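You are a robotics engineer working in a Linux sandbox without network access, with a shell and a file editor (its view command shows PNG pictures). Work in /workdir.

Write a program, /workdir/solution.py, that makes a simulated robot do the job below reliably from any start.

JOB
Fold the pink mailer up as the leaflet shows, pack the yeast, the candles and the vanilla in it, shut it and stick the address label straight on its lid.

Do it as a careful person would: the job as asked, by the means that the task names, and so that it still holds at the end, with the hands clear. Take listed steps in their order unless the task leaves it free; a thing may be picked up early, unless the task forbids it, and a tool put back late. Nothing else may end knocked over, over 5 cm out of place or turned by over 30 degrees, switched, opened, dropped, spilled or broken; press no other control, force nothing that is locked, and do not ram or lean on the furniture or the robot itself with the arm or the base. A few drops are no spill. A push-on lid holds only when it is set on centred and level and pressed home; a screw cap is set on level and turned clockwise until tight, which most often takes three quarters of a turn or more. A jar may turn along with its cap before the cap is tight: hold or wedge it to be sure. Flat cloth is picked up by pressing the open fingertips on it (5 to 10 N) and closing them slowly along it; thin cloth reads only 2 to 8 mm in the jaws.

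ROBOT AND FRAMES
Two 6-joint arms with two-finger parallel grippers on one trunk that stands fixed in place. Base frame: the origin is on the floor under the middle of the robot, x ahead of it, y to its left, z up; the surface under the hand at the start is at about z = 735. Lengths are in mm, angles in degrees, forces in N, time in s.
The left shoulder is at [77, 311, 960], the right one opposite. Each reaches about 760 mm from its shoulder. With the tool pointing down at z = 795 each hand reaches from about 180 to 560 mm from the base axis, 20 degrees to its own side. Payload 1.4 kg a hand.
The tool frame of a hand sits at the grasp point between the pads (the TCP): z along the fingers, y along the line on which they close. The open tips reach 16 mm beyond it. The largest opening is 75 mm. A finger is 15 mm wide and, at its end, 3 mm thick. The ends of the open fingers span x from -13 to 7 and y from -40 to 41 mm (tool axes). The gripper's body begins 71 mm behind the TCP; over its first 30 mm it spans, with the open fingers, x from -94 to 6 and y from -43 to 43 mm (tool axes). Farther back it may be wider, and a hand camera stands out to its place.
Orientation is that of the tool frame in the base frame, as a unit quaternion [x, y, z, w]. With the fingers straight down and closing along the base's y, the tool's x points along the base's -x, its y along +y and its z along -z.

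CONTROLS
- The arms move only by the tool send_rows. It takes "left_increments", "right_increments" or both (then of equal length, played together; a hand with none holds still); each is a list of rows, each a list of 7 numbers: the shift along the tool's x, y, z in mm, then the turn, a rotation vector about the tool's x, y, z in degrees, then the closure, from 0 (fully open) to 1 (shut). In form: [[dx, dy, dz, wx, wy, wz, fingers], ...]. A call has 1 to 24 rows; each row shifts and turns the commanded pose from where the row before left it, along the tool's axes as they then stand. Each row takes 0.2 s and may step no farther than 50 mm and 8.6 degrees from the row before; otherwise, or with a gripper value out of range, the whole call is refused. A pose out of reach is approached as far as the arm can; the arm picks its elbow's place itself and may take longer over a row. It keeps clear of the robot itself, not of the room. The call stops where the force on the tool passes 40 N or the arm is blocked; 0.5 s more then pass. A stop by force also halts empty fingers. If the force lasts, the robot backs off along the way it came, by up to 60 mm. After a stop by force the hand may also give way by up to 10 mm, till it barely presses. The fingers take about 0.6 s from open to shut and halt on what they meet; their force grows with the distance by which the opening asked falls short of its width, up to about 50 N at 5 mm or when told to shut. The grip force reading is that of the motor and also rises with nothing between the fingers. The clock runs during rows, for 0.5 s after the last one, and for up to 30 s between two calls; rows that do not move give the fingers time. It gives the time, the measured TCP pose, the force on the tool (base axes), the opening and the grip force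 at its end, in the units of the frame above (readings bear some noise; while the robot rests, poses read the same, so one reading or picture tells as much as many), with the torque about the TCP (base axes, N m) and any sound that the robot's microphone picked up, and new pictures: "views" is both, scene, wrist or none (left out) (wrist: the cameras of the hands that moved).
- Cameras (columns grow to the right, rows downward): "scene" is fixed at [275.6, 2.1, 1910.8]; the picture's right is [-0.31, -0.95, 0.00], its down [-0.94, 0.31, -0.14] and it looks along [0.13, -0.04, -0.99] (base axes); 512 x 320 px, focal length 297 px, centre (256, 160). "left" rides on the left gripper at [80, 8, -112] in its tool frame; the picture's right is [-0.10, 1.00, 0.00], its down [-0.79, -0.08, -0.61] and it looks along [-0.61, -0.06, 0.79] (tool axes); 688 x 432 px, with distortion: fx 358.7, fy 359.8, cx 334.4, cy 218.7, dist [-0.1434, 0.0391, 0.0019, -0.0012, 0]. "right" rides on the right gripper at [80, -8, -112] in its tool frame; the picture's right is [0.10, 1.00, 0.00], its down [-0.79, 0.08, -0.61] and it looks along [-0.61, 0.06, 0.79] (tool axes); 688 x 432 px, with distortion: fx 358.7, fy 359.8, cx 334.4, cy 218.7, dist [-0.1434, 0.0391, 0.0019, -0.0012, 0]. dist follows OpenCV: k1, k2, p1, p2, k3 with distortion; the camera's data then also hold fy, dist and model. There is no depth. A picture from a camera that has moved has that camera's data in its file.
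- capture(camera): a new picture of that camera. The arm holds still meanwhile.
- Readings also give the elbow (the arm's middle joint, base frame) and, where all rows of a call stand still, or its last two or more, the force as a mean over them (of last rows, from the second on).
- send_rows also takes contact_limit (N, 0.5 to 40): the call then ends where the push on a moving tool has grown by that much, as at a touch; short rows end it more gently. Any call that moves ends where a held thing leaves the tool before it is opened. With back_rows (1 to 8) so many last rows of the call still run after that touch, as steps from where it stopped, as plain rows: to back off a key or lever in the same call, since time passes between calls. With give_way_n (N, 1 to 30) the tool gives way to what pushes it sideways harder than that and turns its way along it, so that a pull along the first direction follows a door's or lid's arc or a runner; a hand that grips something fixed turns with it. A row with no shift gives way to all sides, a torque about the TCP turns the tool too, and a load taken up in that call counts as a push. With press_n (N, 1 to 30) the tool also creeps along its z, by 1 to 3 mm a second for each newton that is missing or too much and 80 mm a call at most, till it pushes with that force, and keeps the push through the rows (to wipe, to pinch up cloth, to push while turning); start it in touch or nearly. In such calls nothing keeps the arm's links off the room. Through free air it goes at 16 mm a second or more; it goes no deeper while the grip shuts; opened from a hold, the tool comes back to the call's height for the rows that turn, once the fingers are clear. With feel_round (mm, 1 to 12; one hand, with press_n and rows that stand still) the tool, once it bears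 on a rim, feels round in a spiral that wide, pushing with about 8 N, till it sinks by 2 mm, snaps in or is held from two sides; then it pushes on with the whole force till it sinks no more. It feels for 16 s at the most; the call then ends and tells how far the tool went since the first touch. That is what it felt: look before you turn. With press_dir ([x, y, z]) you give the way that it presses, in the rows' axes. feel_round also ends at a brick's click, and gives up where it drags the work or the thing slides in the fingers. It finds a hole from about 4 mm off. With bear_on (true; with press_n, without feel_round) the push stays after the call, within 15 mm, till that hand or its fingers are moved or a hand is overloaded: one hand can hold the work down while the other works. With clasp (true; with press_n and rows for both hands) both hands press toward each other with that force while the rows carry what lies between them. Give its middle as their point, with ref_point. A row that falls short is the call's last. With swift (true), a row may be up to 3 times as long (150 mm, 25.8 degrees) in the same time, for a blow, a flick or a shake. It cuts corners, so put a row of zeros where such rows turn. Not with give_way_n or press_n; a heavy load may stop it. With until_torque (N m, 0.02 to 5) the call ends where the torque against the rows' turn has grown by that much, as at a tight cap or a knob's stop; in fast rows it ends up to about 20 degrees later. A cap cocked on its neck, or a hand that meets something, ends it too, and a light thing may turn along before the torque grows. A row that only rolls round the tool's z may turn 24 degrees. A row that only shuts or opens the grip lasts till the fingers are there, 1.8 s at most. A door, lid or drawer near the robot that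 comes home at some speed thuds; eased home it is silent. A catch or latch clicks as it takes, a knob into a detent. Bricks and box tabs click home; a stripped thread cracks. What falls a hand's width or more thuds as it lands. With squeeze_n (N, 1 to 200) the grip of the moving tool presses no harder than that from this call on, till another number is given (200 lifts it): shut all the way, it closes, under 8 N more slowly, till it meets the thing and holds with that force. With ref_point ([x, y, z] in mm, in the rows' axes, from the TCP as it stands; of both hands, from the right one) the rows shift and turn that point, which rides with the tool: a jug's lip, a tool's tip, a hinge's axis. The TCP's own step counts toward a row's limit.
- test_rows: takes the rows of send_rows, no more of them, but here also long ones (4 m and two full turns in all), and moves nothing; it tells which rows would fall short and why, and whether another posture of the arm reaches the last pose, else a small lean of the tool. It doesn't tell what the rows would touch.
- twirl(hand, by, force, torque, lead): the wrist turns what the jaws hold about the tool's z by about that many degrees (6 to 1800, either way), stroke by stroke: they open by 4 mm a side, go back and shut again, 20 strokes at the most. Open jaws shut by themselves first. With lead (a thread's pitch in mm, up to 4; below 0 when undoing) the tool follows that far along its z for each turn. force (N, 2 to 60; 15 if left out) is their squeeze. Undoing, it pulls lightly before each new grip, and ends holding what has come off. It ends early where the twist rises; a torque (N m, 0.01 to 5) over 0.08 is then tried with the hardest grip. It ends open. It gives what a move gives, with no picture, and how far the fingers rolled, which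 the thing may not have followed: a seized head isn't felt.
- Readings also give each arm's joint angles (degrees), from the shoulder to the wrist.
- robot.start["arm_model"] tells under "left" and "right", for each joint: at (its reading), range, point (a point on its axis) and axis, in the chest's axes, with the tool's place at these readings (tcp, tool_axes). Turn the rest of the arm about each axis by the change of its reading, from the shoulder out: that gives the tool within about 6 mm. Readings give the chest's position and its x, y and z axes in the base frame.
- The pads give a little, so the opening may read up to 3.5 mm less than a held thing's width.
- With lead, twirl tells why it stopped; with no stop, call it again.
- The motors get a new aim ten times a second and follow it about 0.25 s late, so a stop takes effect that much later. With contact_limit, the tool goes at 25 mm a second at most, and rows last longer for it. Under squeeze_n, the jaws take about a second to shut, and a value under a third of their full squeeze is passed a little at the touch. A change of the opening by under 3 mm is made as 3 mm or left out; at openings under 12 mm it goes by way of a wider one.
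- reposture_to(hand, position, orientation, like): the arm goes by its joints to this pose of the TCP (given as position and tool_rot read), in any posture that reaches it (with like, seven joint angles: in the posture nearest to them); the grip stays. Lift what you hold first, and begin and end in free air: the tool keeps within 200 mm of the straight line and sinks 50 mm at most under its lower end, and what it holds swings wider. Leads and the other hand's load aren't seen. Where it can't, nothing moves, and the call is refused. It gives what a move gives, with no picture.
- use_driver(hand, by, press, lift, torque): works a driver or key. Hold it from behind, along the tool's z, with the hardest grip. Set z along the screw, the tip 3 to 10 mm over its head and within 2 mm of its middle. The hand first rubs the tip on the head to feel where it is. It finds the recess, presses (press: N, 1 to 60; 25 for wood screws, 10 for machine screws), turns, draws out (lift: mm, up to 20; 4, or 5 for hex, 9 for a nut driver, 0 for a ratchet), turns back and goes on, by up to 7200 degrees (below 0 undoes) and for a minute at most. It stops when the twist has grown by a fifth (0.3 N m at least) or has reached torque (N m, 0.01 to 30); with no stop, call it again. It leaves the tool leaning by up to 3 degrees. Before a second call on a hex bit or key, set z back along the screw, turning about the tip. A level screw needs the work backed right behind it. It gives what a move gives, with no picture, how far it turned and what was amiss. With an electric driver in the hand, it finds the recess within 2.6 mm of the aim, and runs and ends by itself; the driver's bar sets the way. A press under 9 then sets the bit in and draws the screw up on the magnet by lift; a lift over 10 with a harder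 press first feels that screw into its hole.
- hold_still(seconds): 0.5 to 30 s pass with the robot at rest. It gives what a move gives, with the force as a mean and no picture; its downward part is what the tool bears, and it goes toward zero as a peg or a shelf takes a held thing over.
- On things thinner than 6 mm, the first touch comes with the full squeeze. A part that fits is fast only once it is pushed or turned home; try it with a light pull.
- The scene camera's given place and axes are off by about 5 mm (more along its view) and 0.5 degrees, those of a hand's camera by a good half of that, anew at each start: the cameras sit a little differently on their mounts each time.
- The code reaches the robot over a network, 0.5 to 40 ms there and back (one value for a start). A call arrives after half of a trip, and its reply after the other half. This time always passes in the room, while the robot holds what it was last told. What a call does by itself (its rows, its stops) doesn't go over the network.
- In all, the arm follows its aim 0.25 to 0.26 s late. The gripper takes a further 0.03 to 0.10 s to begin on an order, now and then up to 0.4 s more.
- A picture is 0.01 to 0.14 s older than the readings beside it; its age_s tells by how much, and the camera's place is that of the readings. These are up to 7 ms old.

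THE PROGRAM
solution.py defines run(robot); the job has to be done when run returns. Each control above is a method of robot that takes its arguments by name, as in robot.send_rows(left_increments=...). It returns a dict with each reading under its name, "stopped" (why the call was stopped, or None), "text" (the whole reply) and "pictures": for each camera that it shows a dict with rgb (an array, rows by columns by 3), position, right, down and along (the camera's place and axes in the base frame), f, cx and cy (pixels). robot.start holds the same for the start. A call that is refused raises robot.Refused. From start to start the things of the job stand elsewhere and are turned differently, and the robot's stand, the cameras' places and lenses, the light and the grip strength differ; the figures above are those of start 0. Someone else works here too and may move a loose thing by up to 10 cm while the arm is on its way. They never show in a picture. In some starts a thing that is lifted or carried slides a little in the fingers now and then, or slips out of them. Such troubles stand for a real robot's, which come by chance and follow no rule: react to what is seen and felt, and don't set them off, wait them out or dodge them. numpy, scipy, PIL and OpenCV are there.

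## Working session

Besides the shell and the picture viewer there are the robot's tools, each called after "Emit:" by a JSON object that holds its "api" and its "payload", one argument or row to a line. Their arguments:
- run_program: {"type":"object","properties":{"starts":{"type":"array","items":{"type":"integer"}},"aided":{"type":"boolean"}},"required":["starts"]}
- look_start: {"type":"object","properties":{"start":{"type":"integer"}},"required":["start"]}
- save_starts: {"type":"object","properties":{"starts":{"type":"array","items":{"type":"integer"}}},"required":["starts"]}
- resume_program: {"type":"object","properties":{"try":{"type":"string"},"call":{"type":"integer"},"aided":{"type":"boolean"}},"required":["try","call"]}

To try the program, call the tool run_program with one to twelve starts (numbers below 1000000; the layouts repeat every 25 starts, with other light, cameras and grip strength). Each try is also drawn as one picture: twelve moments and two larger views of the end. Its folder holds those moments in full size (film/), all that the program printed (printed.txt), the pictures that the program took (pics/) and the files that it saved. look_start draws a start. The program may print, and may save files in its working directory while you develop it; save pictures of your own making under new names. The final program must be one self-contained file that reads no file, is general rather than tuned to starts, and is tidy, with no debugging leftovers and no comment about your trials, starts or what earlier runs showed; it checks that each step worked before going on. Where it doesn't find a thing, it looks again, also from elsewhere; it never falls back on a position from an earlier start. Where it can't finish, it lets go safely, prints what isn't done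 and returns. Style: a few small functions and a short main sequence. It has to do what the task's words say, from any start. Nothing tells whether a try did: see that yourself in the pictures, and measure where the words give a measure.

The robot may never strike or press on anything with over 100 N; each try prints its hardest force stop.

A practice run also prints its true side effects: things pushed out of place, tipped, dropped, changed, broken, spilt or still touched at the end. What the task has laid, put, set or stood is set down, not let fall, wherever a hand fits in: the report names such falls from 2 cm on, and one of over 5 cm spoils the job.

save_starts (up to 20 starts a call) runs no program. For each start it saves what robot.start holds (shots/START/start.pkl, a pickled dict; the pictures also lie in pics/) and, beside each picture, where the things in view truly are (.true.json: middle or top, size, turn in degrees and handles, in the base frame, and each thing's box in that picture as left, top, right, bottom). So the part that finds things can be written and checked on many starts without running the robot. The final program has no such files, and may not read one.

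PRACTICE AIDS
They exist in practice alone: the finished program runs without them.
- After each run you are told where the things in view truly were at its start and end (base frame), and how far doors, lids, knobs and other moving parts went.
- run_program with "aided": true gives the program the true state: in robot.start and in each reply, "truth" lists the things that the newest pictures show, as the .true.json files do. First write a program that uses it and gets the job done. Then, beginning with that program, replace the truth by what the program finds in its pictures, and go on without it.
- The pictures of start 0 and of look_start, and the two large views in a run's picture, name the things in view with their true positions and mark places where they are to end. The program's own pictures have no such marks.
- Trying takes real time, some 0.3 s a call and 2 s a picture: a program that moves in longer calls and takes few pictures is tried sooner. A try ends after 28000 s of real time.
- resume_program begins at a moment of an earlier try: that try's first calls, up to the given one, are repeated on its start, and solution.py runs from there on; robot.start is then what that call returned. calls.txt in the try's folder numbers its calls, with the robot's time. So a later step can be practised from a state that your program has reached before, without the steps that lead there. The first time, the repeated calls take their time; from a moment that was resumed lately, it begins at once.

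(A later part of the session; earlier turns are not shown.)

```bash
cd /workdir && cat src/c_see.py src/c2_look.py
```

```text
def corners(xs, ys, zs):
    return np.array([(x, y, z) for x in xs for y in ys for z in zs], float)


def hulls(arm):
    """Point clouds whose convex hulls cover an arm: its fingers, palm, camera, wrist and two long links."""
    p, R, _ = arm.pose
    gap = arm.width / 2
    hand_parts = [corners((-100, 8), (-49, 49), (-68, -100)), corners((-80, -8), (-36, 36), (-100, -260)), corners((0, 100), (-26, 26), (-112, -152))]
    for side in (1, -1):
        finger = np.vstack([corners((-11, 8), (gap - 4, gap + 7), (4,)), corners((-100, 8), (gap - 4, gap + 32), (-68,))])
        hand_parts.append(finger * vec(1, side, 1))
    joints, cube = arm.chain(arm.q + arm.cal[:6])[2] + arm.cal[6:9], corners(*[(-48, 48)] * 3)
    links = [np.vstack([a + cube, b + cube]) for a, b in zip(joints[1:5], joints[2:6])]
    return [p + (part - arm.point) @ R.T for part in hand_parts] + links


class View:
    """An undistorted picture: how much each pixel looks like each colour, and which pixels the arms leave free."""

    def __init__(self, picture, arms, carrier=None):
        self.lens = np.array([[picture["f"], 0, picture["cx"]], [0, picture.get("fy", picture["f"]), picture["cy"]], [0, 0, 1]])
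        rgb = cv2.undistort(np.asarray(picture["rgb"], np.float32), self.lens, vec(*picture.get("dist", [0] * 5)))
        r, g, b = cv2.split(cv2.GaussianBlur(rgb, (0, 0), 0.7))
        self.light = total = r + g + b + 60
        matt = np.minimum(total, 450)  # brightness beyond this is mostly glare, which has no colour
        rosy, warm, self.shade = (r + b - 2 * g) / matt, (r - b) / matt, np.log(total)
        self.tints = {
            "pink": np.minimum(rosy / 0.06 - 1, 2 - (g - b) / total / 0.03),
            "yellow": (warm - 0.165) / 0.1,
            "blue": (-0.012 - warm) / 0.05,
            "green": np.minimum(-0.085 - rosy, 0.24 - (r - b) / total) / 0.07,
            "white": (total / cv2.dilate(total, np.ones((81, 81))) - 0.66) / 0.25,
        }
        self.position, self.axes = picture["position"], np.stack([picture[k] for k in ("right", "down", "along")], 1)
        self.carrier = carrier
        if carrier:
            self.q, self.sag = carrier.q, carrier.sag(carrier.q, carrier.push)
            self.rest = carrier.reading.p - carrier.chain(carrier.q)[0]
            self.mount(carrier.cal)
        parts = [part for arm in arms for part in hulls(arm) if ((part - self.position) @ self.axes[:, 2]).min() > 20]
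        self.free = 1 - fill(total.shape, self.outlines(parts))

    def mount(self, cal):
        """Put a hand's camera where this calibration of its arm has it."""
        p, R, _ = self.carrier.true_pose(self.q, cal, self.sag)
        self.position = p + self.rest + R @ (self.carrier.mount[0] + cal[9:12])
        self.axes = R @ rot(np.radians(cal[12:15])) @ self.carrier.mount[1]

    def project(self, points):
        pixels = (points - self.position) @ self.axes
        return pixels[:, :2] / np.maximum(pixels[:, 2:], 20) * self.lens.diagonal()[:2] + self.lens[:2, 2]

    def outlines(self, faces):
        return [self.project(face) for face in faces]

    def evidence(self, colour):
        return np.clip(self.tints[colour], -1, 1) * self.free

    def from_above(self, image, corner, step, size):
        """The image laid on the level plane through corner, with x along its rows; also the map from pixels to it."""
        H = self.lens @ self.axes.T @ np.stack([step * X, step * Y, corner - self.position], 1)
        return cv2.warpPerspective(image, H, (size, size), flags=cv2.INTER_LINEAR | cv2.WARP_INVERSE_MAP), np.linalg.inv(H)

    def edges(self, outlines, colour, reach):
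        """Find the colour's edge near points of a silhouette: their weights on its corners, normals, edge pixels and count."""
        points, blends, normals, first = np.vstack(outlines), [], [], 0
        for outline in outlines:
            for i, j in zip(range(len(outline)), np.roll(range(len(outline)), -1)):
                (du, dv), length = outline[j] - outline[i], norm(outline[j] - outline[i])
                shares = np.arange(3, min(length, 2000) - 2, 3) / max(length, 1)
                blend = np.zeros((len(shares), len(points)))
                blend[:, first + i], blend[:, first + j] = 1 - shares, shares
                normal = vec(dv, -du) / max(length, 1)
                blends.append(blend)
                normals += [normal * np.sign(normal @ (outline[i] - outline.mean(0)))] * len(shares)
            first += len(outline)
        blends, normals = np.vstack(blends), np.reshape(normals, (-1, 2))

        def profile(image, offsets):
            u, v = ((blends @ points)[:, None] + normals[:, None] * offsets[:, None]).T
            return map_coordinates(image, [v, u], order=1).T

        covered = profile(fill(self.free.shape, outlines), vec(2, 4)).max(1) > 0.1
        shown = ~covered & (profile(self.free, vec(-3, 0, 3)).min(1) > 0.9)
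        blends, normals, offsets = blends[shown], normals[shown], np.arange(-reach - 3, reach + 3.1)
        tint, free = (np.lib.stride_tricks.sliding_window_view(profile(m, offsets), 7, 1) for m in (self.tints[colour], self.free))
        inner, outer = tint[..., :2].mean(2), tint[..., 5:].mean(2)
        drop = (tint[..., 2] - tint[..., 4]) * (inner > 0) * (outer < 0) * (free.min(2) > 0.9)
        best = np.arange(len(drop)), (drop * np.exp(-(offsets[3:-3] / reach) ** 2)).argmax(1)
        seen = drop[best] > 0.25
        filled = np.clip((tint[best] - outer[best][:, None]) / np.maximum(inner - outer, 0.1)[best][:, None], 0, 1)
        offset = offsets[best[1]] + filled.sum(1) - 0.5
        return blends[seen], normals[seen], (blends @ points + normals * offset[:, None])[seen], len(seen)


def paint(image, outline, value):
    cv2.fillConvexPoly(image, cv2.convexHull(np.int32(np.clip(outline, -5e3, 5e3) * 16)), value, shift=4)


def fill(shape, outlines):
    mask = np.zeros(shape, np.float32)
    for outline in outlines:
        paint(mask, outline, 1)
    return mask


class Block:
    """A cuboid of one colour. Its state is x, y and the heading of its length."""

    def __init__(self, colour, length, width, bottom, top):
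        self.colour, self.length, self.width, self.top, self.state = colour, length, width, top, np.zeros(3)
        points = corners((-length / 2, length / 2), (-width / 2, width / 2), (bottom, top))
        self.faces = points[np.array([(1, 3, 7, 5), (0, 1, 3, 2), (4, 5, 7, 6), (0, 1, 5, 4), (2, 3, 7, 6)])]

    @property
    def place(self):
        return Place(*self.state[:3])

    def outlines(self, view, state):
        return view.outlines(Place(*state).world(self.faces))

    def footprint(self, state):
        shares = np.linspace(-0.5, 0.5, 7)
        return Place(*state).world(corners(shares * self.length, shares * self.width, (0,)))


class Mailer(Block):
    """The mailer. Its state goes on with the angle of each fold."""

    FOLDS = list(PANELS)[1:]

    def __init__(self):
        self.colour, self.top, self.state = "pink", CARD, np.zeros(3 + len(self.FOLDS))

    def __getitem__(self, name):
        return self.state[3 + self.FOLDS.index(name)]

    def __setitem__(self, name, angle):
        self.state[3 + self.FOLDS.index(name)] = angle

    def footprint(self, state):
        return Place(*state[:3]).world(FLAT)

    def shown_faces(self, view, state):
        """The side of each panel that faces a camera."""
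        place, folds, faces = Place(*state[:3]), dict(zip(self.FOLDS, state[3:])), []
        for name, panel in PANELS.items():
            R, t = lift(folds, name)
            shown = CARD * ((place.local(view.position) - t) @ R[:, 2] > 0)
            faces.append(place.world(np.array(panel[3]) @ R.T[:2] + shown * R[:, 2] + t))
        return faces

    def outlines(self, view, state):
        return view.outlines(self.shown_faces(view, state))

    def mismatch(self, view):
        """How badly the present state explains a view: each panel should be pink, and of one shade."""
        labels, evidence = np.zeros(view.free.shape, np.uint8), view.evidence("pink")
        faces = sorted(self.shown_faces(view, self.state), key=lambda face: (face[:, 2].max() > TABLE + 12, -norm(face.mean(0) - view.position)))
        for label, outline in enumerate(view.outlines(faces), 1):
            paint(labels, outline, label)
        inside = (labels > 0) & (evidence > 0)
        means = np.bincount(labels[inside], view.shade[inside]) / np.maximum(np.bincount(labels[inside]), 1)
        return 3 * np.minimum(abs(view.shade[inside] - means[labels[inside]]), 0.5).sum() - evidence[labels > 0].sum()

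    def scan(self, views, name, angles):
        """Set one fold to the angle that explains the views best, preferring what it was taken to be."""
        expected, costs = self[name], []
        for self[name] in angles:
            costs.append(sum(map(self.mismatch, views)) + 2 * abs(self[name] - expected))
        self[name] = angles[np.argmin(costs)]
        return np.array(costs)


def search(view, thing, near, reach, headings, step=3.0):
    """Slide a thing's silhouette over the picture and put it where it matches best; gives that match, up to 1."""
    half = round((reach + 330) / step)
    corner = vec(*near, TABLE + thing.top) - half * step * (X + Y)
    evidence, to_plane = view.from_above(view.evidence(thing.colour), corner, step, 2 * half)
    best, span = -1, round(reach / step)
    for heading in headings:
        state = np.r_[near, heading, thing.state[3:]]
        body = fill(evidence.shape, [cv2.perspectiveTransform(o[None], to_plane)[0] for o in thing.outlines(view, state)])
        rim = cv2.dilate(body, cv2.getStructuringElement(cv2.MORPH_ELLIPSE, (9, 9))) - body
        u, v, w, h = cv2.boundingRect(np.uint8(body + rim))
        pattern = (body / body.sum() - rim / rim.sum())[v:v + h, u:u + w] / 2
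        scores = cv2.matchTemplate(np.pad(evidence, span)[v:v + h + 2 * span, u:u + w + 2 * span], pattern, cv2.TM_CCORR)
        _, score, _, at = cv2.minMaxLoc(scores)
        if score > best:
            best, found = score, np.r_[near + (vec(*at) - span) * step, state[2:]]
    thing.state = found
    return best


def fit(scene, colour, start, spread, reaches, noise=1.0, extra=lambda x: []):
    """Adjust numbers, each expected within its spread, till the outlines that scene gives for them lie on the colour's edges.

    Also gives the share of those outlines that do so in the end.
    """
    x, free = start.copy(), np.nonzero(spread)[0]
    for reach in reaches:
        edges = [view.edges(outlines, colour, reach) for view, outlines in scene(x)]

        def misses(x):
            gaps = [((blends @ np.vstack(outlines) - found) * normals).sum(1) for (_, outlines), (blends, normals, found, _) in zip(scene(x), edges)]
            return np.r_[np.concatenate(gaps) / noise, extra(x), (x - start)[free] / spread[free]]

        now, count = misses(x), sum(len(edge[0]) for edge in edges)
        J = np.stack([misses(x + 0.01 * e) - now for e in np.eye(len(x))[free]], 1) / 0.01
        step, weights = np.zeros(len(free)), np.ones(len(now))
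        for _ in range(8):
            gaps = (now + J @ step)[:count] * noise
            weights[:count] = 1 / (1 + (gaps / max(0.7, reach / 5)) ** 2)
            step = -np.linalg.solve(J.T @ (J * weights[:, None]), J.T @ (now * weights))
        x[free] += step
    return x, (abs(gaps) < 2).sum() / max(30, sum(edge[3] for edge in edges))


def refine(thing, views, spread=(10, 10, 5), reaches=(10, 5, 3, 3)):
    """Fit a thing's silhouette to these views, all but the first of which may be a little askew; gives the share that agrees."""
    n, shifts = len(spread), np.zeros(2 * len(views))

    def scene(x):
        return [(view, [outline + shift for outline in thing.outlines(view, x[:n])]) for view, shift in zip(views, x[n:].reshape(-1, 2))]

    x, share = fit(scene, thing.colour, np.r_[thing.state, shifts], np.r_[spread, 0, 0, shifts[2:] + 1], reaches)
    thing.state = x[:n]
    return share


SIGHT = unit((-0.37, 0, 0.93))  # a hand camera's line of sight just over the fingertips, in tool axes
FINGERTIPS = np.array([(4, 38.5, 0), (4, -38.5, 0)])  # the corners of the open tips that it sees, from TIP
POSTURES = [(180, -15, 0), (180, -29, 15), (180, -10, 45), (220, -25, 40), (255, 0, 40), (135, -20, 30),
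            (90, 0, 35), (105, -10, 45), (90, -20, 20), (90, -40, 0), (90, 0, 5)]


def see(bot, arm=None):
    """A new view from the scene camera, or from this arm's."""
    name = arm.name if arm else "scene"
    return View(bot.robot.capture(camera=name)["pictures"][name], bot.arms, arm)


def see_from(bot, arm, target, R, distances):
    """A view of target from the first of these distances at which the open hand can take the axes R."""
    arm.use()
    for distance in distances:
        pose = Pose(target - R @ (arm.mount[0] + distance * SIGHT), R)
        if pose.p[2] > target[2] + 60 and arm.reaches(pose):
            bot.travel(arm, pose, grip=0)
            bot.wait(0.5)
            return see(bot, arm)


def fingertip(view, point):
    """The pixel at which a dark fingertip ends, looked for near where this point should show."""
    u, v = np.int32(view.project(point[None])[0])
    window = cv2.resize(view.light[v - 22:v + 26, u - 24:u + 24], None, fx=4, fy=4, interpolation=cv2.INTER_CUBIC)
    dark, bright = np.percentile(window, 3), np.median(window[:40])
    parts = cv2.connectedComponents(np.uint8(window < (dark + bright) / 2))[1]
    if bright < dark + 120 or not parts[-1].any():
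        return np.full(2, np.nan)
    rows, columns = np.nonzero(parts == np.bincount(parts[-1][parts[-1] > 0]).argmax())
    top = np.sort(rows)[min(12, len(rows) - 1)]
    return (vec(columns[rows < top + 12].mean(), top) + 0.5) / 4 - 0.5 + (u - 24, v - 22)


def adjust(arm, views, box):
    """Fit the arm's calibration to its views of the mailer and of its own fingertips; gives how well they then agree."""

    def tips(view, cal):
        p, R, _ = arm.true_pose(view.q, cal, view.sag)
        return p + view.rest + FINGERTIPS @ R.T

    def scene(cal):
        for view in views:
            view.mount(cal)
        return [(view, box.outlines(view, box.state)) for view in views]

    def tips_off(cal):
        return np.nan_to_num(views[0].project(tips(views[0], cal)) - seen).ravel() / 0.7

    seen = np.ma.median(np.ma.masked_invalid([[fingertip(view, tip) for tip in tips(view, arm.cal)] for view in views]), 0).filled(np.nan)
    spread = np.repeat((3, 3, 15, 2.5, 0.3), 3)
    cal, share = fit(scene, "pink", np.zeros(15), spread, (60, 45, 30, 20, 12, 8, 8), 11, tips_off)
    if share > 0.6:
        arm.cal = cal
    return share


def calibrate(bot, box):
    """Learn where each hand truly is by looking at the flat blank with it from several sides."""
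    for arm in bot.arms:
        for _ in range(3):
            before, side = box.state.copy(), Place(0, 0, 0, arm.side)
            target = np.maximum(box.place.world(50 * X), (430, -np.inf, 0))
            views = [see_from(bot, arm, target, side(Z, hand(*posture)).R, (290, 260, 330)) for posture in POSTURES]
            views = [view for view in views if view]
            withdraw(bot, arm)
            look(bot, box)
            if len(views) > 2 and norm(box.state - before) < 2 and adjust(arm, views, box) > 0.6:
                break
        else:
            raise Failed(f"the {arm.name} hand's camera did not show the blank where expected")


def rise(bot, arm, height=170):
    """Take the load off a hand and lift it straight up."""
    p, R, _ = arm.aim
    arm.bias *= 0
    bot.go(arm, Pose(p + 6 * Z, R), Pose(vec(p[0], p[1], max(p[2] + 10, TABLE + height)), R))


def withdraw(bot, arm):
    """Take a raised hand out of the scene camera's sight of the table."""
    arm.use()
    bot.travel(arm, Pose(vec(200, arm.side * 490, TABLE + 240), DOWN), grip=0)


def lookout(bot, arm, box):
    """A view of the whole mailer from this hand's side."""
    side = box.place.toward(arm)
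    return see_from(bot, arm, side.world((-10, 0, 30)), side(Z, hand(105, -10, 35)).R, (430, 390, 350))


def look(bot, box, *arms, **changed):
    """Find the mailer and its folds anew, with the scene camera and from the lookouts of these arms."""
    views = [view for view in [lookout(bot, arm, box) for arm in arms] if view] + [see(bot)]
    spread = [10, 10, 5] + [6 * (abs(angle) > 3) for angle in box.state[3:]]
    if refine(box, views, spread) < 0.6:
        search(views[-1], box, box.state[:2], 130, box.state[2] + np.arange(-48, 49, 4))
        if refine(box, views, spread) < 0.5:
            raise Failed("the mailer is not to be seen as it should be")
    return box.place
```

```bash
cd /workdir && cat src/d_fold.py src/d2_set.py
```

```text
def hold(bot, arm, box, spot, R, force=20, height=130):
    """Press something to the table with closed fingers."""
    arm.use()
    side, at = box.toward(arm), vec(*spot)
    bot.travel(arm, side(at + height * Z, R), grip=1)
    bot.go(arm, side(at + 15 * Z, R))
    bot.go(arm, side(at, R), side(at, R, -force * Z), step=5)


def crease(bot, arm, box, hinge, out, length, R, angle, squeeze):
    """Break a flat panel's crease: one finger presses by the hinge, the other grips the free edge, and the hand rolls."""
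    side, out = box.toward(arm), vec(*out, 0)
    axis, press = np.cross(out, Z), -23 * Z
    inner = -arm.side * np.sign(R[:, 1] @ out)
    opening = min(75, length + 6)
    pivot, level = vec(*hinge, CARD) + out * (length - opening), turn(axis, -2.5) @ R
    arm.use(Y * inner * (opening / 2 + 3))
    bot.travel(arm, side(pivot + 100 * Z, level), grip=1 - opening / 75)
    bot.land(arm, side(pivot + 8 * Z, level))
    bot.go(arm, side(pivot, level), side(pivot, level, press), step=4)
    bot.jaws(arm, length - 9, rows=5, squeeze_n=10)
    show(bot, arm, side, 'pinched')
    arm.use(Y * inner * (arm.width / 2 + 4.5))
    pivot[:2] = side.local(arm.aim.p)[:2]
    bot.go(arm, side(pivot, turn(axis, 2) @ R, press), step=3)
    rolled = turn(axis, angle) @ R
    bot.go(arm, side(pivot, rolled, press), step=4, squeeze_n=squeeze)
    bot.wait(2)
    show(bot, arm, side, 'rolled')
    held = arm.width > length - 8
    rolled = turn(axis, 0.7 * (angle - 14)) @ R
    bot.go(arm, side(pivot, rolled, press), side(pivot + 3 * Z, rolled), step=5)
    bot.go(arm, side(pivot + 3 * Z - 25 * rolled[:, 2], rolled), step=8, grip=1 - min(75, length + 5) / 75, squeeze_n=200)
    bot.go(arm, side(pivot + 110 * Z, R))
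    arm.use()
    return held


# How a fingertip pushes each panel round. A row gives, for one angle of the fold: the tip's place on the flat
# blank and its distance behind the panel, the hand's bearing and leans, the push, and the jaws' opening.
STROKES = {
    "back": [(10, 262, 60, 26, 180, -33, 46, 0.3, 0), (45, 258, 60, 24, 180, -30, 48, 1.2, 0),
             (70, 272, 60, 16, 180, -20, 48, 1.3, 0), (90, 270, 60, 7, 180, -12, 50, 1.3, 0), (140, 270, 60, 4, 180, 0, 50, 1.4, 0)],
    "front": [(12, -128, 60, 12, 90, -20, 25, 0, 0), (22, -126, 60, 15, 90, -20, 25, 0.5, 0), (45, -119, 60, 12, 90, -20, 25, 3.5, 0),
              (70, -111, 60, 7, 90, -21, 25, 4, 0), (90, -110, 60, 3.5, 90, -22, 25, 4.5, 0), (132, -110, 60, 3, 90, -14, 25, 5, 0), (150, -112, 60, 3, 90, -8, 22, 11, 0)],
    "back ear": [(-15, 90, 140, 8, 195, -10, 48, 0, 0), (20, 90, 139, 4, 200, -10, 48, 2, 0),
                 (90, 90, 137, 4, 220, -25, 42, 2, 0), (150, 90, 139, 2, 240, -38, 28, 2, 0), (160, 90, 140, 2, 244, -38, 25, 2, 0)],
    "side": [(14, -10, 237, 12, 180, -20, 25, 0, 0), (22, -10, 234, 16, 180, -20, 25, 0.3, 0), (52, -10, 226, 10, 180, -21, 22, 1.2, 0),
             (82, -10, 224, 4, 180, -22, 15, 1.3, 0), (97, -10, 224, 4, 180, -29, 10, 1.3, 72), (128, -10, 224, 4, 180, -29, 14, 2, 72),
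             (154, -10, 224, 3, 180, -29, 22, 3, 72), (167, -10, 224, 2, 180, -29, 24, 3, 62), (180, -10, 223, 1, 180, -29, 22, 3.5, 59),
             (213, -10, 222, 0, 180, -29, 10, 5, 50), (240, -10, 224, 0, 180, -29, 2, 4, 38), (255, -10, 224, 0, 180, -29, -2, 2, 27),
             (270, -10, 224, 0, 180, -29, -2, 0, 14)],
}


def stroke_pose(side, name, folds, angle):
    """The hand's pose and opening at one angle of a stroke."""
    keys = np.array(STROKES[name])
    u, v, behind, bearing, ahead, outward, push, opening = (np.interp(angle, keys[:, 0], k) for k in keys.T[1:])
    if name == "back":
        R, t = lift({"back": angle, "lid": min(8, angle / 6)}, "flap")
    elif name == "side":
        outer = np.interp(angle, (22, 52, 128), (0, 17, 90))
        top = np.interp(angle, (22, 52, 213, 270), (0, 9, 13, 70))
        R, t = lift({("outer", 1): outer, ("top", 1): top, ("inner", 1): angle - outer - top}, ("inner", 1))
    else:
        panel = name if name in PANELS else (name, 1)
        R, t = lift({**folds, panel: angle}, panel)
    tool = hand(bearing, ahead, outward)
    tip = R @ vec(u, v, -behind) + t + tool[:, 1] * np.sign(tool[1, 1]) * opening / 2
    tip[2] = max(tip[2], 8)
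    pull = np.interp(angle, (110, 140, 215, 250), (0, 2, 2, 0)) if name == "side" else 0
    return side(tip, tool, push * R[:, 2] - pull * Y), opening


def stroke(bot, arm, box, name, folds, start, top, away):
    """Come in from `away` and push a panel round from start to top degrees."""
    side = box.toward(arm)
    arm.use()
    p, R, _ = stroke_pose(side, name, folds, start)[0]
    near = p + side.axes @ away
    bot.travel(arm, Pose(vec(*near[:2], max(near[2] + 10, TABLE + 130)), R), grip=1)
    bot.go(arm, Pose(near + 25 * Z, R))
    bot.go(arm, Pose(near, R), Pose(p, R), step=9)
    arm.sync()
    for angle in [*np.linspace(start, top, round((top - start) / 13) + 1)[1:], top, top]:
        pose, opening = stroke_pose(side, name, folds, angle)
        for _ in range(3):
            bot.go(arm, pose, step=12, grip=1 - opening / 75, squeeze_n=10)
            lag = (pose.p - arm.pose.p) @ pose.f / max(0.1, norm(pose.f))
            arm.sync()
            show(bot, arm, side, '%s %d' % (name, angle), pose)
            if lag < 4:
                break
        else:
            return False
    return True


def relax(bot, arm, box, name, folds, top, away):
    """Let a panel spring back gently and leave it."""
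    side = box.toward(arm)
    angles = np.linspace(top, 0.7 * (top - 20) - 15, 7)[1:]
    poses = [stroke_pose(side, name, folds, angle)[0] for angle in angles]
    arm.bias *= 0
    bot.go(arm, *[Pose(p, R, f * share) for (p, R, f), share in zip(poses, (0.8, 0.6, 0.4, 0.2, 0, 0))], step=12)
    bot.go(arm, Pose(poses[-1].p + side.axes @ away, poses[-1].R))
    show(bot, arm, side, name + ' left')


def turn_ear(bot, arm, box):
    """Take a front ear by its top edge and turn it in well past square."""
    side = box.toward(arm)

    def at(angle, above=0):
        R, t = lift({"front": 87, ("front ear", 1): angle}, ("front ear", 1))
        tool = lift({"front": 87, ("front ear", 1): max(angle, 30)}, ("front ear", 1))[0] @ turn(Z, 10) @ frame(X, -Y)
        return side(R @ vec(-114, 126, CARD / 2) + t + above * Z, tool)

    arm.use()
    bot.travel(arm, at(0, 90), grip=0.2)
    bot.land(arm, at(0), 35 * Z)
    bot.go(arm, at(30), at(30), at(30), step=6, grip=1, squeeze_n=20)
    show(bot, arm, side, 'gripped')
    bot.go(arm, *map(at, range(45, 157, 10)))
    bot.wait(4)
    show(bot, arm, side, 'turned')
    bot.go(arm, *map(at, (135, 115, 95)))
    bot.jaws(arm, 22, squeeze_n=200)
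    bot.go(arm, at(95, 40), at(95, 100))
    show(bot, arm, side, 'ear left')


def anchor(bot, arm, box, back):
    """Pull the back wall upright by one of its ears, and hold the mailer down by it."""
    side = box.toward(arm)

    def at(wall, ear, above=0, press=0):
        R, t = lift({"back": wall, ("back ear", 1): ear}, ("back ear", 1))
        tool = hand(180, 48 - wall, 0)
        return side(R @ vec(98, 136, CARD / 2) + t - above * tool[:, 2], tool, -press * Z)

    arm.use()
    bot.travel(arm, at(back, 78, 110), grip=0.35)
    bot.land(arm, at(back, 78), 35 * Z)
    bot.jaws(arm, 0, squeeze_n=40)
    show(bot, arm, side, 'gripped')
    bot.go(arm, at(90, 88, press=4), at(91, 88, press=14), step=4)
    show(bot, arm, side, 'anchored')


def seat(bot, arm, box):
    """Push the rolled-in wall flat with one finger and press on its top with the palm till the tabs click."""
    side, clicks = box.toward(arm), bot.clicks

    def at(height, out=0, press=0):
        return side((-42, 95.3, height), hand(180, -45, 0), (0, out, -press))

    bot.jaws(arm, 18, squeeze_n=200)
    arm.use((47, 0, -47))
    bot.go(arm, at(30, 3), step=5)
    tab(bot, arm, 'leant')
    bot.jaws(arm, 10.8)
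    for out in (7, 8, 6, 9, 7):
        bot.go(arm, at(17, out - 1, 4), at(17, out, 12), at(17, out, 30), step=3)
        bot.wait(2)
        tab(bot, arm, 'pressed')
        bot.go(arm, at(17, 1, 30), step=3)
        bot.wait(1.5)
        tab(bot, arm, 'eased')
        if bot.clicks >= clicks + 2:
            break
    else:
        raise Failed("the side wall's tabs did not click")
    bot.go(arm, at(17, 0, 12), step=3)
    tab(bot, arm, 'seated')


def fold_side(bot, arm, box):
    """Raise a side wall, roll it in over the ears and lock it."""
    if not stroke(bot, arm, box, "side", {}, 14, 240, 18 * Y):
        raise Failed("the side wall did not roll in")
    bot.go(arm, *[stroke_pose(box.toward(arm), "side", {}, 262)[0]] * 5, step=4, grip=1, squeeze_n=25)
    bot.jaws(arm, 0, squeeze_n=45)
    bot.wait(2)
    tab(bot, arm, 'pinched')
    seat(bot, arm, box)


def let_go(bot, arm, opening=30, back=70):
    """Unload a hand, open it and draw it back along its fingers, then up."""
    p, R, _ = arm.aim
    arm.bias *= 0
    bot.go(arm, Pose(arm.pose.p, R))
    bot.jaws(arm, opening, squeeze_n=200)
    bot.go(arm, Pose(arm.aim.p - back * R[:, 2], R), step=15)
    arm.use()
    rise(bot, arm)




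class Table:
    """What lies on the table, and the place at which the mailer is folded."""

    def __init__(self):
        self.box = Mailer()
        self.cartons = {"yeast": Block("yellow", 75, 50, 0, 20), "candles": Block("blue", 85, 42, 0, 18), "vanilla": Block("green", 66, 46, 0, 18)}
        self.label, self.feeder = Block("white", 85, 60, 75, 75), Block(None, 118, 120, 0, 75)
        self.edge, self.station = 0.0, np.zeros(3)

    def gap(self, thing, state):
        """How near a thing in this state would come to the others."""
        others = [other.footprint(other.state) for other in (self.box, self.feeder, *self.cartons.values()) if other is not thing]
        return cdist(thing.footprint(state), np.vstack(others)).min()


def front_edge(view):
    """The x at which the bright table top begins."""
    light, bare = (view.from_above(image, vec(100, -550, TABLE), 4, 240)[0][:, :80] for image in (view.light, view.free * (view.tints["pink"] < 0)))
    return 108 + 4 * ((light[:, 4:] - light[:, :-4]) * bare[:, 4:] * bare[:, :-4]).sum(0).argmax()


def spot(view, thing, near, reach, headings):
    """Whether a small thing shows within reach of near; if so its state is set."""
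    before = thing.state
    if view and search(view, thing, near, reach, headings) + refine(thing, [view], reaches=(5, 3, 3)) > 1.05:
        return True
    thing.state = before
    return False


def find(bot, table, thing):
    """Look for a carton or the label: with the scene camera, then with that of the hand on its side."""
    arm, y, headings = (bot.right, -450, range(-70, 71, 10)) if thing is table.label else (bot.left, 220, range(-90, 90, 10))
    withdraw(bot, arm)
    if spot(see(bot), thing, vec(table.edge + 290, y), 280, headings):
        return
    for y in (400, 200, 560, 0):
        target = vec(table.edge + 250, arm.side * y, TABLE)
        if spot(see_from(bot, arm, target, hand(180, -15, 0), (400, 360)), thing, target[:2], 230, headings):
            return
    raise Failed(f"nothing {thing.colour} is to be seen")


def survey(bot, table):
    """Find everything, and choose a place for the folding that is clear of the feeder."""
    for arm in bot.arms:
        withdraw(bot, arm)
    view = see(bot)
    table.edge = front_edge(view)
    search(view, table.box, vec(420, -50), 330, range(-180, 180, 6))
    look(bot, table.box)
    calibrate(bot, table.box)
    for thing in (*table.cartons.values(), table.label):
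        find(bot, table, thing)
    table.feeder.state = np.r_[table.label.place.world(40 * X)[:2], table.label.state[2]]
    seen_off = np.mean([arm.cal[6:8] for arm in bot.arms], 0)
    table.station = vec(np.clip(372 + seen_off[0], table.edge + 72, table.edge + 160), np.clip(table.feeder.state[1] + 415, *(seen_off[1] + vec(-70, 25))), 0)


def route(table, goal):
    """States through which the flat blank gets to goal, keeping as clear as it can of other things and of the table's back."""
    start, shares = table.box.state[:3], np.linspace(0, 1, 13)[:, None]
    short = wrap(goal[2] - start[2])

    def cost(path):
        xs = np.array([table.box.footprint(state)[:, 0] for state in path])
        gaps = np.c_[[table.gap(table.box, state) for state in path], table.edge + 495 - xs.max(1), xs.min(1) - 130, xs.mean(1) - table.edge]
        return (np.maximum(30 - gaps, 0) ** 2).sum() + 3 * abs(np.diff(path, axis=0)).sum()

    return min((start + shares * np.r_[goal[:2] - start[:2], swing] + np.sin(np.pi * shares) * bend
                for swing in (short, short - math.copysign(360, short)) for bend in corners((0, -50, 50), (0, -50, 50), (0,))), key=cost)


def slide(bot, arms, path):
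    """Move hands that press on the mailer so that it goes along path, then ease their sideways push."""
    spots = {arm: Place(*path[0]).local(arm.pose.p) for arm in arms}
    ways = {arm: np.zeros(3) for arm in arms}
    for i in range(1, len(path) + 4):
        targets, state = {}, path[min(i, len(path) - 1)]
        for arm in arms:
            p, R, f = arm.aim
            to = np.r_[Place(*state).world(spots[arm])[:2], p[2]]
            if i < len(path):
                ways[arm] = (to - p) / max(8, norm(to - p))
            targets[arm] = Pose(to, R, f[2] * (Z - 0.35 * ways[arm]))
        if i >= len(path) and all(norm(targets[arm].p - arm.pose.p) < 3 for arm in arms):
            break
        rows = max(len(between(arm.aim, targets[arm], 12, 6)) for arm in arms)
        bot.play({arm: between(arm.aim, targets[arm], 12, 6, rows) for arm in arms})
        for arm in arms:
            arm.sync()
        show(bot, arms[-1], Place(0, 0, 0), 'slide', targets[arms[-1]])
    for arm in arms:
        arm.bias *= 0
    bot.play({arm: [Pose(*arm.aim[:2], arm.push * Z)] * 2 for arm in arms})


def drag(bot, thing, spots, path, force):
    """Press on these spots of a thing, each with its own hand, and slide it along path."""
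    for arm, spot in spots.items():
        arm.use()
        side, ends = Place(0, 0, 0, arm.side), [Place(*state).world(spot + up * Z) for state in path[[0, -1]] for up in (0, 55)]
        postures = [hand(*posture) for posture in ((150, -10, 15), (120, 0, 15), (110, -10, 35), (150, -35, 25), (110, -30, 40))]
        R = max(postures, key=lambda R: sum(arm.reaches(Pose(p, side(Z, R).R)) for p in ends))
        hold(bot, arm, side, side.local(ends[0]), R, force, height=55)
    slide(bot, list(spots), path)
    thing.state[:3] = path[-1]
    for arm in spots:
        rise(bot, arm, 70)
        withdraw(bot, arm)


def bring_to_station(bot, table):
    """Drag the flat blank with both hands till it lies square at the folding place."""
    box = table.box
    for _ in range(9):
        look(bot, box)
        if norm(box.state[:2] - table.station[:2]) < 10 and abs(wrap(box.state[2])) < 2.5:
            return
        path = route(table, table.station)
        path = path[abs(path[:, 2] - path[0, 2]) < 52]
        span = norm(path[-1, :2] - path[0, :2]) + 2 * abs(path[-1, 2] - path[0, 2])
        path = path[np.unique(np.linspace(0, len(path) - 1, int(span / 30) + 2).round().astype(int))]
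        across = turn(Z, -(path[0, 2] + path[-1, 2]) / 2) @ Y * 108
        drag(bot, box, {arm: arm.side * across + CARD * Z for arm in bot.arms}, path, 10)
    raise Failed("the blank could not be brought to the folding place")
```

```bash
cd /workdir && cat src/e_pack.py src/f_lid.py src/g_label.py src/h_main.py
```

```text
LEANS = (35, 20, 5, -10)  # of the hand on a carton; only with the first does it clear the upright lid


def grasp(place, lean):
    """The hand's pose on a carton that lies at place."""
    return place((-5 * lean / 35, 0, 7), hand(180, -lean, 0))


def can_come_at(arm, place, lean):
    p, R, _ = grasp(place, lean)
    return all(arm.reaches(Pose(p + offset, R)) for offset in (0 * Z, 50 * Z, -85 * R[:, 2]))


def way_to_take(arm, carton):
    """The greatest lean with which the hand can come at the carton; its heading is turned to suit."""
    for lean in LEANS:
        for heading in wrap(carton.state[2], 180) + vec(0, 180):
            if can_come_at(arm, Place(*carton.state[:2], heading), lean):
                carton.state[2] = heading
                return lean


def take(bot, arm, carton, lean):
    """Look at a carton from close by, grip it gently across its width and lift it; gives whether that worked."""
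    before = carton.state
    postures = [grasp(carton.place, other).R for other in sorted(LEANS, key=lambda other: abs(other - lean))]
    views = (see_from(bot, arm, carton.place.world(10 * Z), R, (260, 235)) for R in postures + [hand(180, -29, 0), DOWN])
    view = next(filter(None, views), None)
    if not spot(view, carton, before[:2], 30, before[2] + np.arange(-20, 21, 10)):
        return False
    cart(bot, carton, 'seen')
    pose = grasp(carton.place, lean)
    arm.grip = 1 - (carton.width + 18) / 75
    try:
        bot.land(arm, pose, 32 * Z)
    except Failed:
        return False
    bot.jaws(arm, 0, rows=6, squeeze_n=8)
    bot.go(arm, Pose(pose.p + 12 * Z, pose.R), step=6)
    cart(bot, carton, 'lifted')
    if holds(arm, carton):
        bot.go(arm, Pose(pose.p + 36 * Z, pose.R), step=12)
    return holds(arm, carton)


def holds(arm, carton):
    return abs(arm.width + 1 - carton.width) < 5


def put(bot, arm, carton, pose, back):
    """Set the carton down, coming from pose + back, and leave the same way; gives whether it was still in the hand."""
    for away in (back, 10 * unit(back)):
        bot.go(arm, Pose(pose.p + away, pose.R), step=20)
        arm.sync()
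    bot.go(arm, pose, step=4)
    held = holds(arm, carton)
    bot.jaws(arm, carton.width + 6, squeeze_n=200)
    bot.go(arm, Pose(pose.p + 20 * unit(back), pose.R), step=8)
    bot.go(arm, Pose(pose.p + back, pose.R))
    cart(bot, carton, 'put')
    return held


def relook(bot, table, carton):
    """Leave a carton that was missed or lost, and find it anew."""
    bot.jaws(bot.left, 75, squeeze_n=200)
    rise(bot, bot.left, 130)
    find(bot, table, carton)


def draw_nearer(bot, table, carton):
    """Slide a carton that is too far off to be gripped toward the left hand's side, by a fingertip on its top."""
    toward = vec(*unit(vec(400, 280) - carton.state[:2]), 0)
    paths = [carton.state + np.outer((0, 25, 50, 75), turn(Z, off) @ toward) for off in (0, 25, -25, 50, -50)]
    path = max(paths, key=lambda path: min(20, *(table.gap(carton, state) for state in path[1:])))
    drag(bot, carton, {bot.left: carton.top * Z}, path, 5)
    find(bot, table, carton)


def free_spot(arm, table, carton, lean):
    """Where beside the folding place a hand with this lean can put a carton, to take it next with as much lean as may be."""
    spots = corners(table.edge + np.arange(65, 430, 10), table.station[1] + vec(325, 350, 375, 400), (0,))
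    spots = [state for state in sorted(spots, key=lambda state: state[0] + 3 * state[1]) if table.gap(carton, state) > 24]
    for next_lean in LEANS[:max(1, LEANS.index(lean))]:
        for state in spots:
            if can_come_at(arm, Place(*state - 15 * X), next_lean) and can_come_at(arm, Place(*state), lean):
                return state
    raise Failed(f"there is no room to move the {carton.colour} carton aside")


def set_aside(bot, table, carton):
    """See to it that a carton lies beside the folding place, in a way that lets the fully leaning hand take it."""
    arm = bot.left
    for _ in range(8):
        lean = way_to_take(arm, carton)
        if lean == LEANS[0] and carton.footprint(carton.state)[:, 1].min() > table.station[1] + 290:
            return
        if lean is None:
            draw_nearer(bot, table, carton)
            continue
        goal = free_spot(arm, table, carton, lean)
        print('move', carton.colour, carton.state, lean, goal)
        pose = grasp(Place(*goal), lean)
        if take(bot, arm, carton, lean):
            bot.travel(arm, Pose(pose.p + 36 * Z, pose.R))
            if holds(arm, carton) and put(bot, arm, carton, pose, 36 * Z):
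                carton.state = goal
                rise(bot, arm, 100)
                continue
        relook(bot, table, carton)
    raise Failed(f"the {carton.colour} carton could not be moved aside")


def clear_station(bot, table):
    for carton in sorted(table.cartons.values(), key=lambda carton: -carton.state[1]):
        set_aside(bot, table, carton)
    withdraw(bot, bot.left)


def stow(bot, table, carton, y, tilt):
    """Put a carton into the box at y, with the hand leaning away from the side wall by tilt degrees."""
    arm, box, lean = bot.left, table.box.place, turn(X, tilt)
    edge = np.sign(tilt) * carton.width / 2 * Y
    pose = box(vec(3, y, CARD) - edge + lean @ (edge + 7 * Z), lean @ hand(180, -35, 0))
    back = 100 * box.axes @ lean @ Z
    low, high = (box((3, 215, z), hand(180, -35, 0)) for z in (45, 110))
    for _ in range(5):
        if way_to_take(arm, carton) != LEANS[0]:
            set_aside(bot, table, carton)
        if take(bot, arm, carton, 35):
            bot.travel(arm, low)
            if holds(arm, carton):
                bot.go(arm, high, Pose(pose.p + back, pose.R), step=25)
                held = holds(arm, carton) and put(bot, arm, carton, pose, back)
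                bot.go(arm, high)
                if held:
                    return
        relook(bot, table, carton)
    raise Failed(f"the {carton.colour} carton could not be put into the box")


def pack(bot, table):
    look(bot, table.box, *bot.arms)
    for name, y, tilt in (("yeast", 50, 23), ("candles", -54, -23), ("vanilla", -4, 0)):
        stow(bot, table, table.cartons[name], y, tilt)


UPRIGHT = {"back": 90}


def clamp(bot, arm, box):
    """Hold the box down by its front wall."""
    side, R, at = box.toward(arm), hand(90, 0, 48), vec(-61.5, 45, 46)
    arm.use()
    bot.travel(arm, side(at + 80 * Z, R), grip=0.4)
    bot.land(arm, side(at, R), 35 * Z)
    bot.jaws(arm, 0, rows=5, squeeze_n=40)
    bot.go(arm, side(at, R, -16 * Z), step=5)
    show(bot, arm, side, 'clamped')


def bend_flap(bot, arm, box):
    """Grip the tuck flap by its corner and turn it forward while the lid leans back."""
    side = box.toward(arm)

    def at(flap, lid, out=0, pull=0):
        R, t = lift({**UPRIGHT, "lid": lid, "flap": flap}, "flap")
        along = turn(Z, 245) @ X
        return side(R @ (vec(286, 58, CARD / 2) - out * along) + t, R @ frame(along, -X), pull * turn(Y, -lid) @ X)

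    arm.use()
    bot.travel(arm, at(0, 0, 70), grip=0.2)
    bot.land(arm, at(0, 0), at(0, 0, 25).p - at(0, 0).p)
    bot.jaws(arm, 0, rows=6, squeeze_n=25)
    show(bot, arm, side, 'gripped')
    for flap in (30, 60, 90, 110, 122):
        bot.follow(arm, at(flap, -0.36 * flap, pull=3))
        show(bot, arm, side, 'flap %d' % flap)
    bot.wait(3)
    arm.bias *= 0
    bot.go(arm, at(96, -24), step=8)
    bot.jaws(arm, 30, squeeze_n=200)
    bot.go(arm, at(96, -24, 60), step=15)
    show(bot, arm, side, 'flap left')


def fold_wing(bot, arm, box):
    """Push a wing round with one finger, then squeeze it toward the lid."""
    side = box.toward(arm)
    folds = {**UPRIGHT, "lid": -9}
    lid, t = lift(folds, "lid")

    def at(angle, opening, push=0, out=0):
        R, t = lift({**folds, ("wing", 1): angle}, ("wing", 1))
        tool = hand(258, np.interp(angle, (0, 110), (-8, 5)), 44)
        across = tool[:, 1] * np.sign(tool[0, 1])
        return side(R @ vec(178, 130 + out, -3) + t + across * opening / 2, tool, push * R[:, 2])

    arm.use()
    bot.travel(arm, at(-22, 62, out=60), grip=1 - 62 / 75)
    arm.sync()
    for angle, push in ((-22, 0), (0, 1), (25, 3), (50, 3), (75, 3), (95, 3), (115, 3), (135, 3)):
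        bot.follow(arm, at(angle, 62, push))
        show(bot, arm, side, 'wing %d' % angle, at(angle, 62, push))
    shut = side(lid @ vec(178, 40, 8) + t, hand(261, 6, 44))
    arm.bias *= 0.5
    bot.go(arm, shut, step=5, grip=1 - 15 / 75, squeeze_n=25)
    bot.wait(3)
    show(bot, arm, side, 'pinched')
    arm.bias *= 0
    bot.go(arm, at(110, 62), step=8, grip=1 - 62 / 75, squeeze_n=200)
    bot.go(arm, Pose(arm.aim.p + side.axes @ vec(0, 90, 20), arm.aim.R), step=15)
    show(bot, arm, side, 'wing left')


def shut_lid(bot, arm, box):
    """Straddle the lid's front edge, so that one finger tucks the flap in while the other brings the lid down."""
    side = box.toward(arm)

    def move(lid, tip, finger, opening, push):
        tool = turn(Y, np.interp(lid, (-8, 20, 64, 72, 90), (-4, 0, -28, -12, -8))) @ hand(90, 0, np.interp(lid, (0, 64), (45, 36)))
        across = tool[:, 1] * np.sign(tool[0, 1])
        if opening is None:
            R, t = lift({**UPRIGHT, "lid": lid}, "lid")
            opening = (t - tip) @ R[:, 2] / (across @ R[:, 2])
        return side(tip - finger * across * opening / 2, tool, push), 1 - opening / 75

    def on_flap(lid, flap, opening=None):
        R, t = lift({**UPRIGHT, "lid": lid, "flap": flap}, "flap")
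        push = (flap - 60) / 14 * R[:, 2] if opening else vec(np.interp(lid, (-2, 10, 45), (0, -1.5, 0)), 0, np.interp(lid, (20, 64), (-4, -2.5)))
        return move(lid, R @ vec(288, 25, 0) + t, -1, opening, push)

    def on_lid(lid, opening, push):
        R, t = lift({**UPRIGHT, "lid": lid}, "lid")
        return move(lid, R @ vec(208, 25, 0) + t, 1, opening, push * R[:, 2])

    def follow(*steps):
        for pose, grip in steps:
            bot.go(arm, pose, step=6, grip=grip, squeeze_n=15)
            show(bot, arm, side, 'w %.0f' % (75 - 75 * grip), pose)
            arm.sync()

    arm.use((4, 0, 0))
    (p, R, _), grip = on_flap(-8, 60, 62)
    bot.travel(arm, Pose(p + side.axes @ vec(0, 110, 25), R), grip)
    bot.go(arm, Pose(p + 25 * Z, R))
    arm.sync()
    follow(on_flap(-8, 60, 62), on_flap(-6, 88, 62), on_flap(-4, 108, 56))
    follow(*[on_flap(lid, np.interp(lid, (22, 55), (110, 120))) for lid in (-2, 10, 22, 34, 45, 55, 64)])
    follow(on_lid(70, 62, 3), on_lid(78, 75, 4), on_lid(86, 75, 5))
    for push in (8, 16):
        bot.go(arm, on_lid(92, 75, push)[0], step=4)
        show(bot, arm, side, 'push %d' % push)
    bot.wait(5)
    rise(bot, arm)
    show(bot, arm, side, 'left')


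PINCH = hand(90, -45, 0)


def swing_box(bot, arm, box):
    """Push the shut box round by one corner, to where the label hand can meet it square."""
    R = hand(90, -30, 25)
    side = box.toward(arm)
    arm.use()
    bot.travel(arm, side((-90, 82, 130), R), grip=1)
    bot.go(arm, side((-90, 82, 40), R))
    bot.go(arm, side((25, 82, 40), R), step=9)
    bot.go(arm, side((5, 82, 50), R))
    rise(bot, arm)


def peeled(place, length, height):
    """The hand's pose when that much of the label hangs free between the fingertips and a surface."""
    return place((-28 + 0.29 * length, 0, height + 0.71 * length), PINCH)


def take_label(bot, arm, label):
    """Pinch the label's free end and peel it off the feeder."""
    arm.use()
    p, R, _ = pose = peeled(label, 0, 75)
    back = label.axes @ vec(-30, 0, 0)
    bot.travel(arm, Pose(p + back + 70 * Z, R), grip=1 - 30 / 75)
    bot.go(arm, Pose(p + back, R))
    arm.sync()
    bot.go(arm, pose, step=8)
    arm.sync()
    bot.go(arm, pose)
    lab(bot, arm, label, 'at')
    bot.jaws(arm, 0, rows=6, squeeze_n=30)
    lab(bot, arm, label, 'shut')
    for s in (25, 50, 75, 110):
        bot.go(arm, peeled(label, s, 75), step=5)
        lab(bot, arm, label, 'peel %d' % s)


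def stick_label(bot, arm, helper, spot):
    """Lay the label on the lid from its far end, have the helper pin it there, and draw the fingers off it."""
    bot.travel(arm, peeled(spot, 105, 72))
    arm.sync()
    bot.follow(arm, peeled(spot, 82, 72))
    for s in (60, 40, 18):
        bot.go(arm, peeled(spot, s, 72), step=5)
        lab(bot, arm, spot, 'lay %d' % s)
    R = hand(170, -5, 35)
    helper.use()
    bot.travel(helper, spot((28, 0, 150), R), grip=1)
    bot.land(helper, spot((28, 0, 90), R))
    bot.go(helper, spot((28, 0, 72), R), spot((28, 0, 72), R, -8 * Z), step=5)
    lab(bot, helper, spot, 'pinned')
    bot.jaws(arm, 20, squeeze_n=200)
    lab(bot, arm, spot, 'open')
    p, R, _ = arm.aim
    for back in (12, 25, 50):
        bot.go(arm, Pose(p + spot.axes @ vec(-back, 0, back * 0.3), R), step=5)
        lab(bot, arm, spot, 'back %d' % back)
    rise(bot, arm)
    lab(bot, arm, spot, 'off')


def dab(bot, arm, spot):
    """Press the label down along its length with closed fingers."""
    R = hand(170, -5, 35)
    arm.bias *= 0
    for x in (36, 18, 7, -4, -15, -26, -37):
        top = vec(x, 0, 72)
        bot.go(arm, Pose(arm.pose.p + 8 * Z, arm.aim.R), spot(top + 8 * Z, R), spot(top, R), spot(top, R, -9 * Z), step=5)
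        lab(bot, arm, spot, 'dab %d' % x)
    rise(bot, arm)


def recalibrate(bot, table):
    calibrate(bot, table.box)


def break_creases(bot, table):
    """Bend up the inner walls and the back wall far enough for a finger to get under them."""
    box = table.box
    for arm in bot.arms:
        print('held', crease(bot, arm, box.place, (0, 174), (0, 1), 67, hand(180, -15, 0), 42, 20))
        box["inner", arm.side] = 21
        look(bot, box, *bot.arms)
    print('held', crease(bot, bot.right, box.place, (61.5, 114), (1, 0), 65.5, hand(90, 0, 0), 52, 20))
    box["back"] = 21
    look(bot, box, *bot.arms)


def lift_back(bot, table):
    """Raise the back wall and lid part way, which leaves room to push the mailer on from the robot."""
    box, (left, right) = table.box, bot.arms
    hold(bot, left, box.place, (5, 10, CARD), hand(90, -20, 15))
    print('stroke', stroke(bot, right, box.place, "back", {}, 10, 90, 40 * Y))
    bot.wait(2)
    relax(bot, right, box.place, "back", {}, 90, vec(0, 60, 20))
    box["back"] = 43
    lookout(bot, right, box)
    goal = vec(408 + np.mean([arm.cal[6] for arm in bot.arms]), *box.state[1:3])
    slide(bot, [left], np.linspace(box.state[:3], goal, 4))
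    box.state[:3] = goal
    rise(bot, left)
    look(bot, box, *bot.arms)


def raise_front(bot, table):
    box, (left, right) = table.box, bot.arms
    print('held', crease(bot, right, box.place, (-61.5, 60), (-1, 0), 69, hand(90, 0, 18), 41, 20))
    box["front"] = 20
    look(bot, box, *bot.arms)
    hold(bot, left, box.place, (32, 30, CARD), hand(90, 0, 35))
    print('stroke', stroke(bot, right, box.place, "front", {}, 12, 150, -20 * X))
    bot.wait(5)
    relax(bot, right, box.place, "front", {}, 150, vec(-15, 0, 20))
    box["front"], box["front ear", 1], box["front ear", -1] = 87, -14, -14
    for arm in (right, left):
        rise(bot, arm)
    look(bot, box, *bot.arms)


def raise_back(bot, table):
    box, (left, right) = table.box, bot.arms
    hold(bot, left, box.place, (-5, 150, CARD), hand(180, 0, 40))
    print('stroke', stroke(bot, right, box.place, "back", {}, 30, 136, 40 * Y))
    bot.wait(5)
    relax(bot, right, box.place, "back", {}, 136, vec(0, 60, 20))
    box["back"] = 76
    rise(bot, left)
    look(bot, box, *bot.arms)


def turn_back_ears(bot, table):
    box = table.box
    for arm, holder in (bot.arms, bot.arms[::-1]):
        hold(bot, holder, box.place, (0, 22, CARD), hand(90, 0, 30), height=170)
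        print('stroke', stroke(bot, arm, box.place, "back ear", {"back": 69}, -15, 157, vec(5, 45, 35)))
        bot.wait(4)
        relax(bot, arm, box.place, "back ear", {"back": 69}, 157, vec(0, 30, 40))
        box["back"], box["back ear", arm.side] = 66, 89
        for each in (arm, holder):
            rise(bot, each)
        look(bot, box, *bot.arms)


def locked(box, side):
    for name in ("front", "back", ("front ear", side), ("back ear", side), ("outer", side), ("top", side), ("inner", side)):
        box[name] = 90


def left_side(bot, table):
    box, (left, right) = table.box, bot.arms
    anchor(bot, right, box.place, 66)
    box["back"] = 87
    turn_ear(bot, left, box.place)
    box["front ear", 1] = 90
    look(bot, box, left)
    fold_side(bot, left, box.place)
    locked(box, 1)
    left.sync()


def right_side(bot, table):
    box, (left, right) = table.box, bot.arms
    let_go(bot, right)
    look(bot, box, right)
    turn_ear(bot, right, box.place)
    box["front ear", -1] = 90
    look(bot, box, right)
    fold_side(bot, right, box.place)
    locked(box, -1)
    for arm in (right, left):
        let_go(bot, arm)


def fold_flap(bot, table):
    box, (left, right) = table.box, bot.arms
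    look(bot, box, *bot.arms)
    clamp(bot, right, box.place)
    bend_flap(bot, left, box.place)
    box["flap"], box["lid"] = 66, -9
    bot.go(left, Pose(left.aim.p + 90 * Y, left.aim.R))


def fold_wings(bot, table):
    box, (left, right) = table.box, bot.arms
    look(bot, box, left)
    fold_wing(bot, left, box.place)
    box["wing", 1] = 92
    let_go(bot, right, 45, 50)
    look(bot, box, *bot.arms)
    clamp(bot, left, box.place)
    fold_wing(bot, right, box.place)
    box["wing", -1] = 92
    let_go(bot, left, 45, 50)
    look(bot, box, *bot.arms)


def shut(bot, table):
    box = table.box
    shut_lid(bot, bot.right, box.place)
    box["lid"], box["flap"] = 91, 88
    look(bot, box, *bot.arms)


def swing(bot, table):
    box = table.box
    swing_box(bot, bot.right, box.place)
    box.state[:3] += (52, 18, 23)
    look(bot, box, *bot.arms)


def label_box(bot, table):
    box, label, (left, right) = table.box, table.label, bot.arms
    view = see_from(bot, right, label.place.world(75 * Z), label.place(Z, PINCH).R, (250,))
    print('label', spot(view, label, label.state[:2], 110, range(-60, 61, 10)))
    cart(bot, label, 'label')
    take_label(bot, right, label.place)
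    place = Place(*box.place.world(-20 * Y)[:2], box.state[2])
    stick_label(bot, right, left, place)
    lookout(bot, right, box)
    dab(bot, left, place)
    look(bot, box, *bot.arms)


STEPS = (survey, clear_station, bring_to_station, recalibrate, break_creases, lift_back, raise_front, raise_back, turn_back_ears,
         left_side, right_side, pack, fold_flap, fold_wings, shut, swing, label_box)
```

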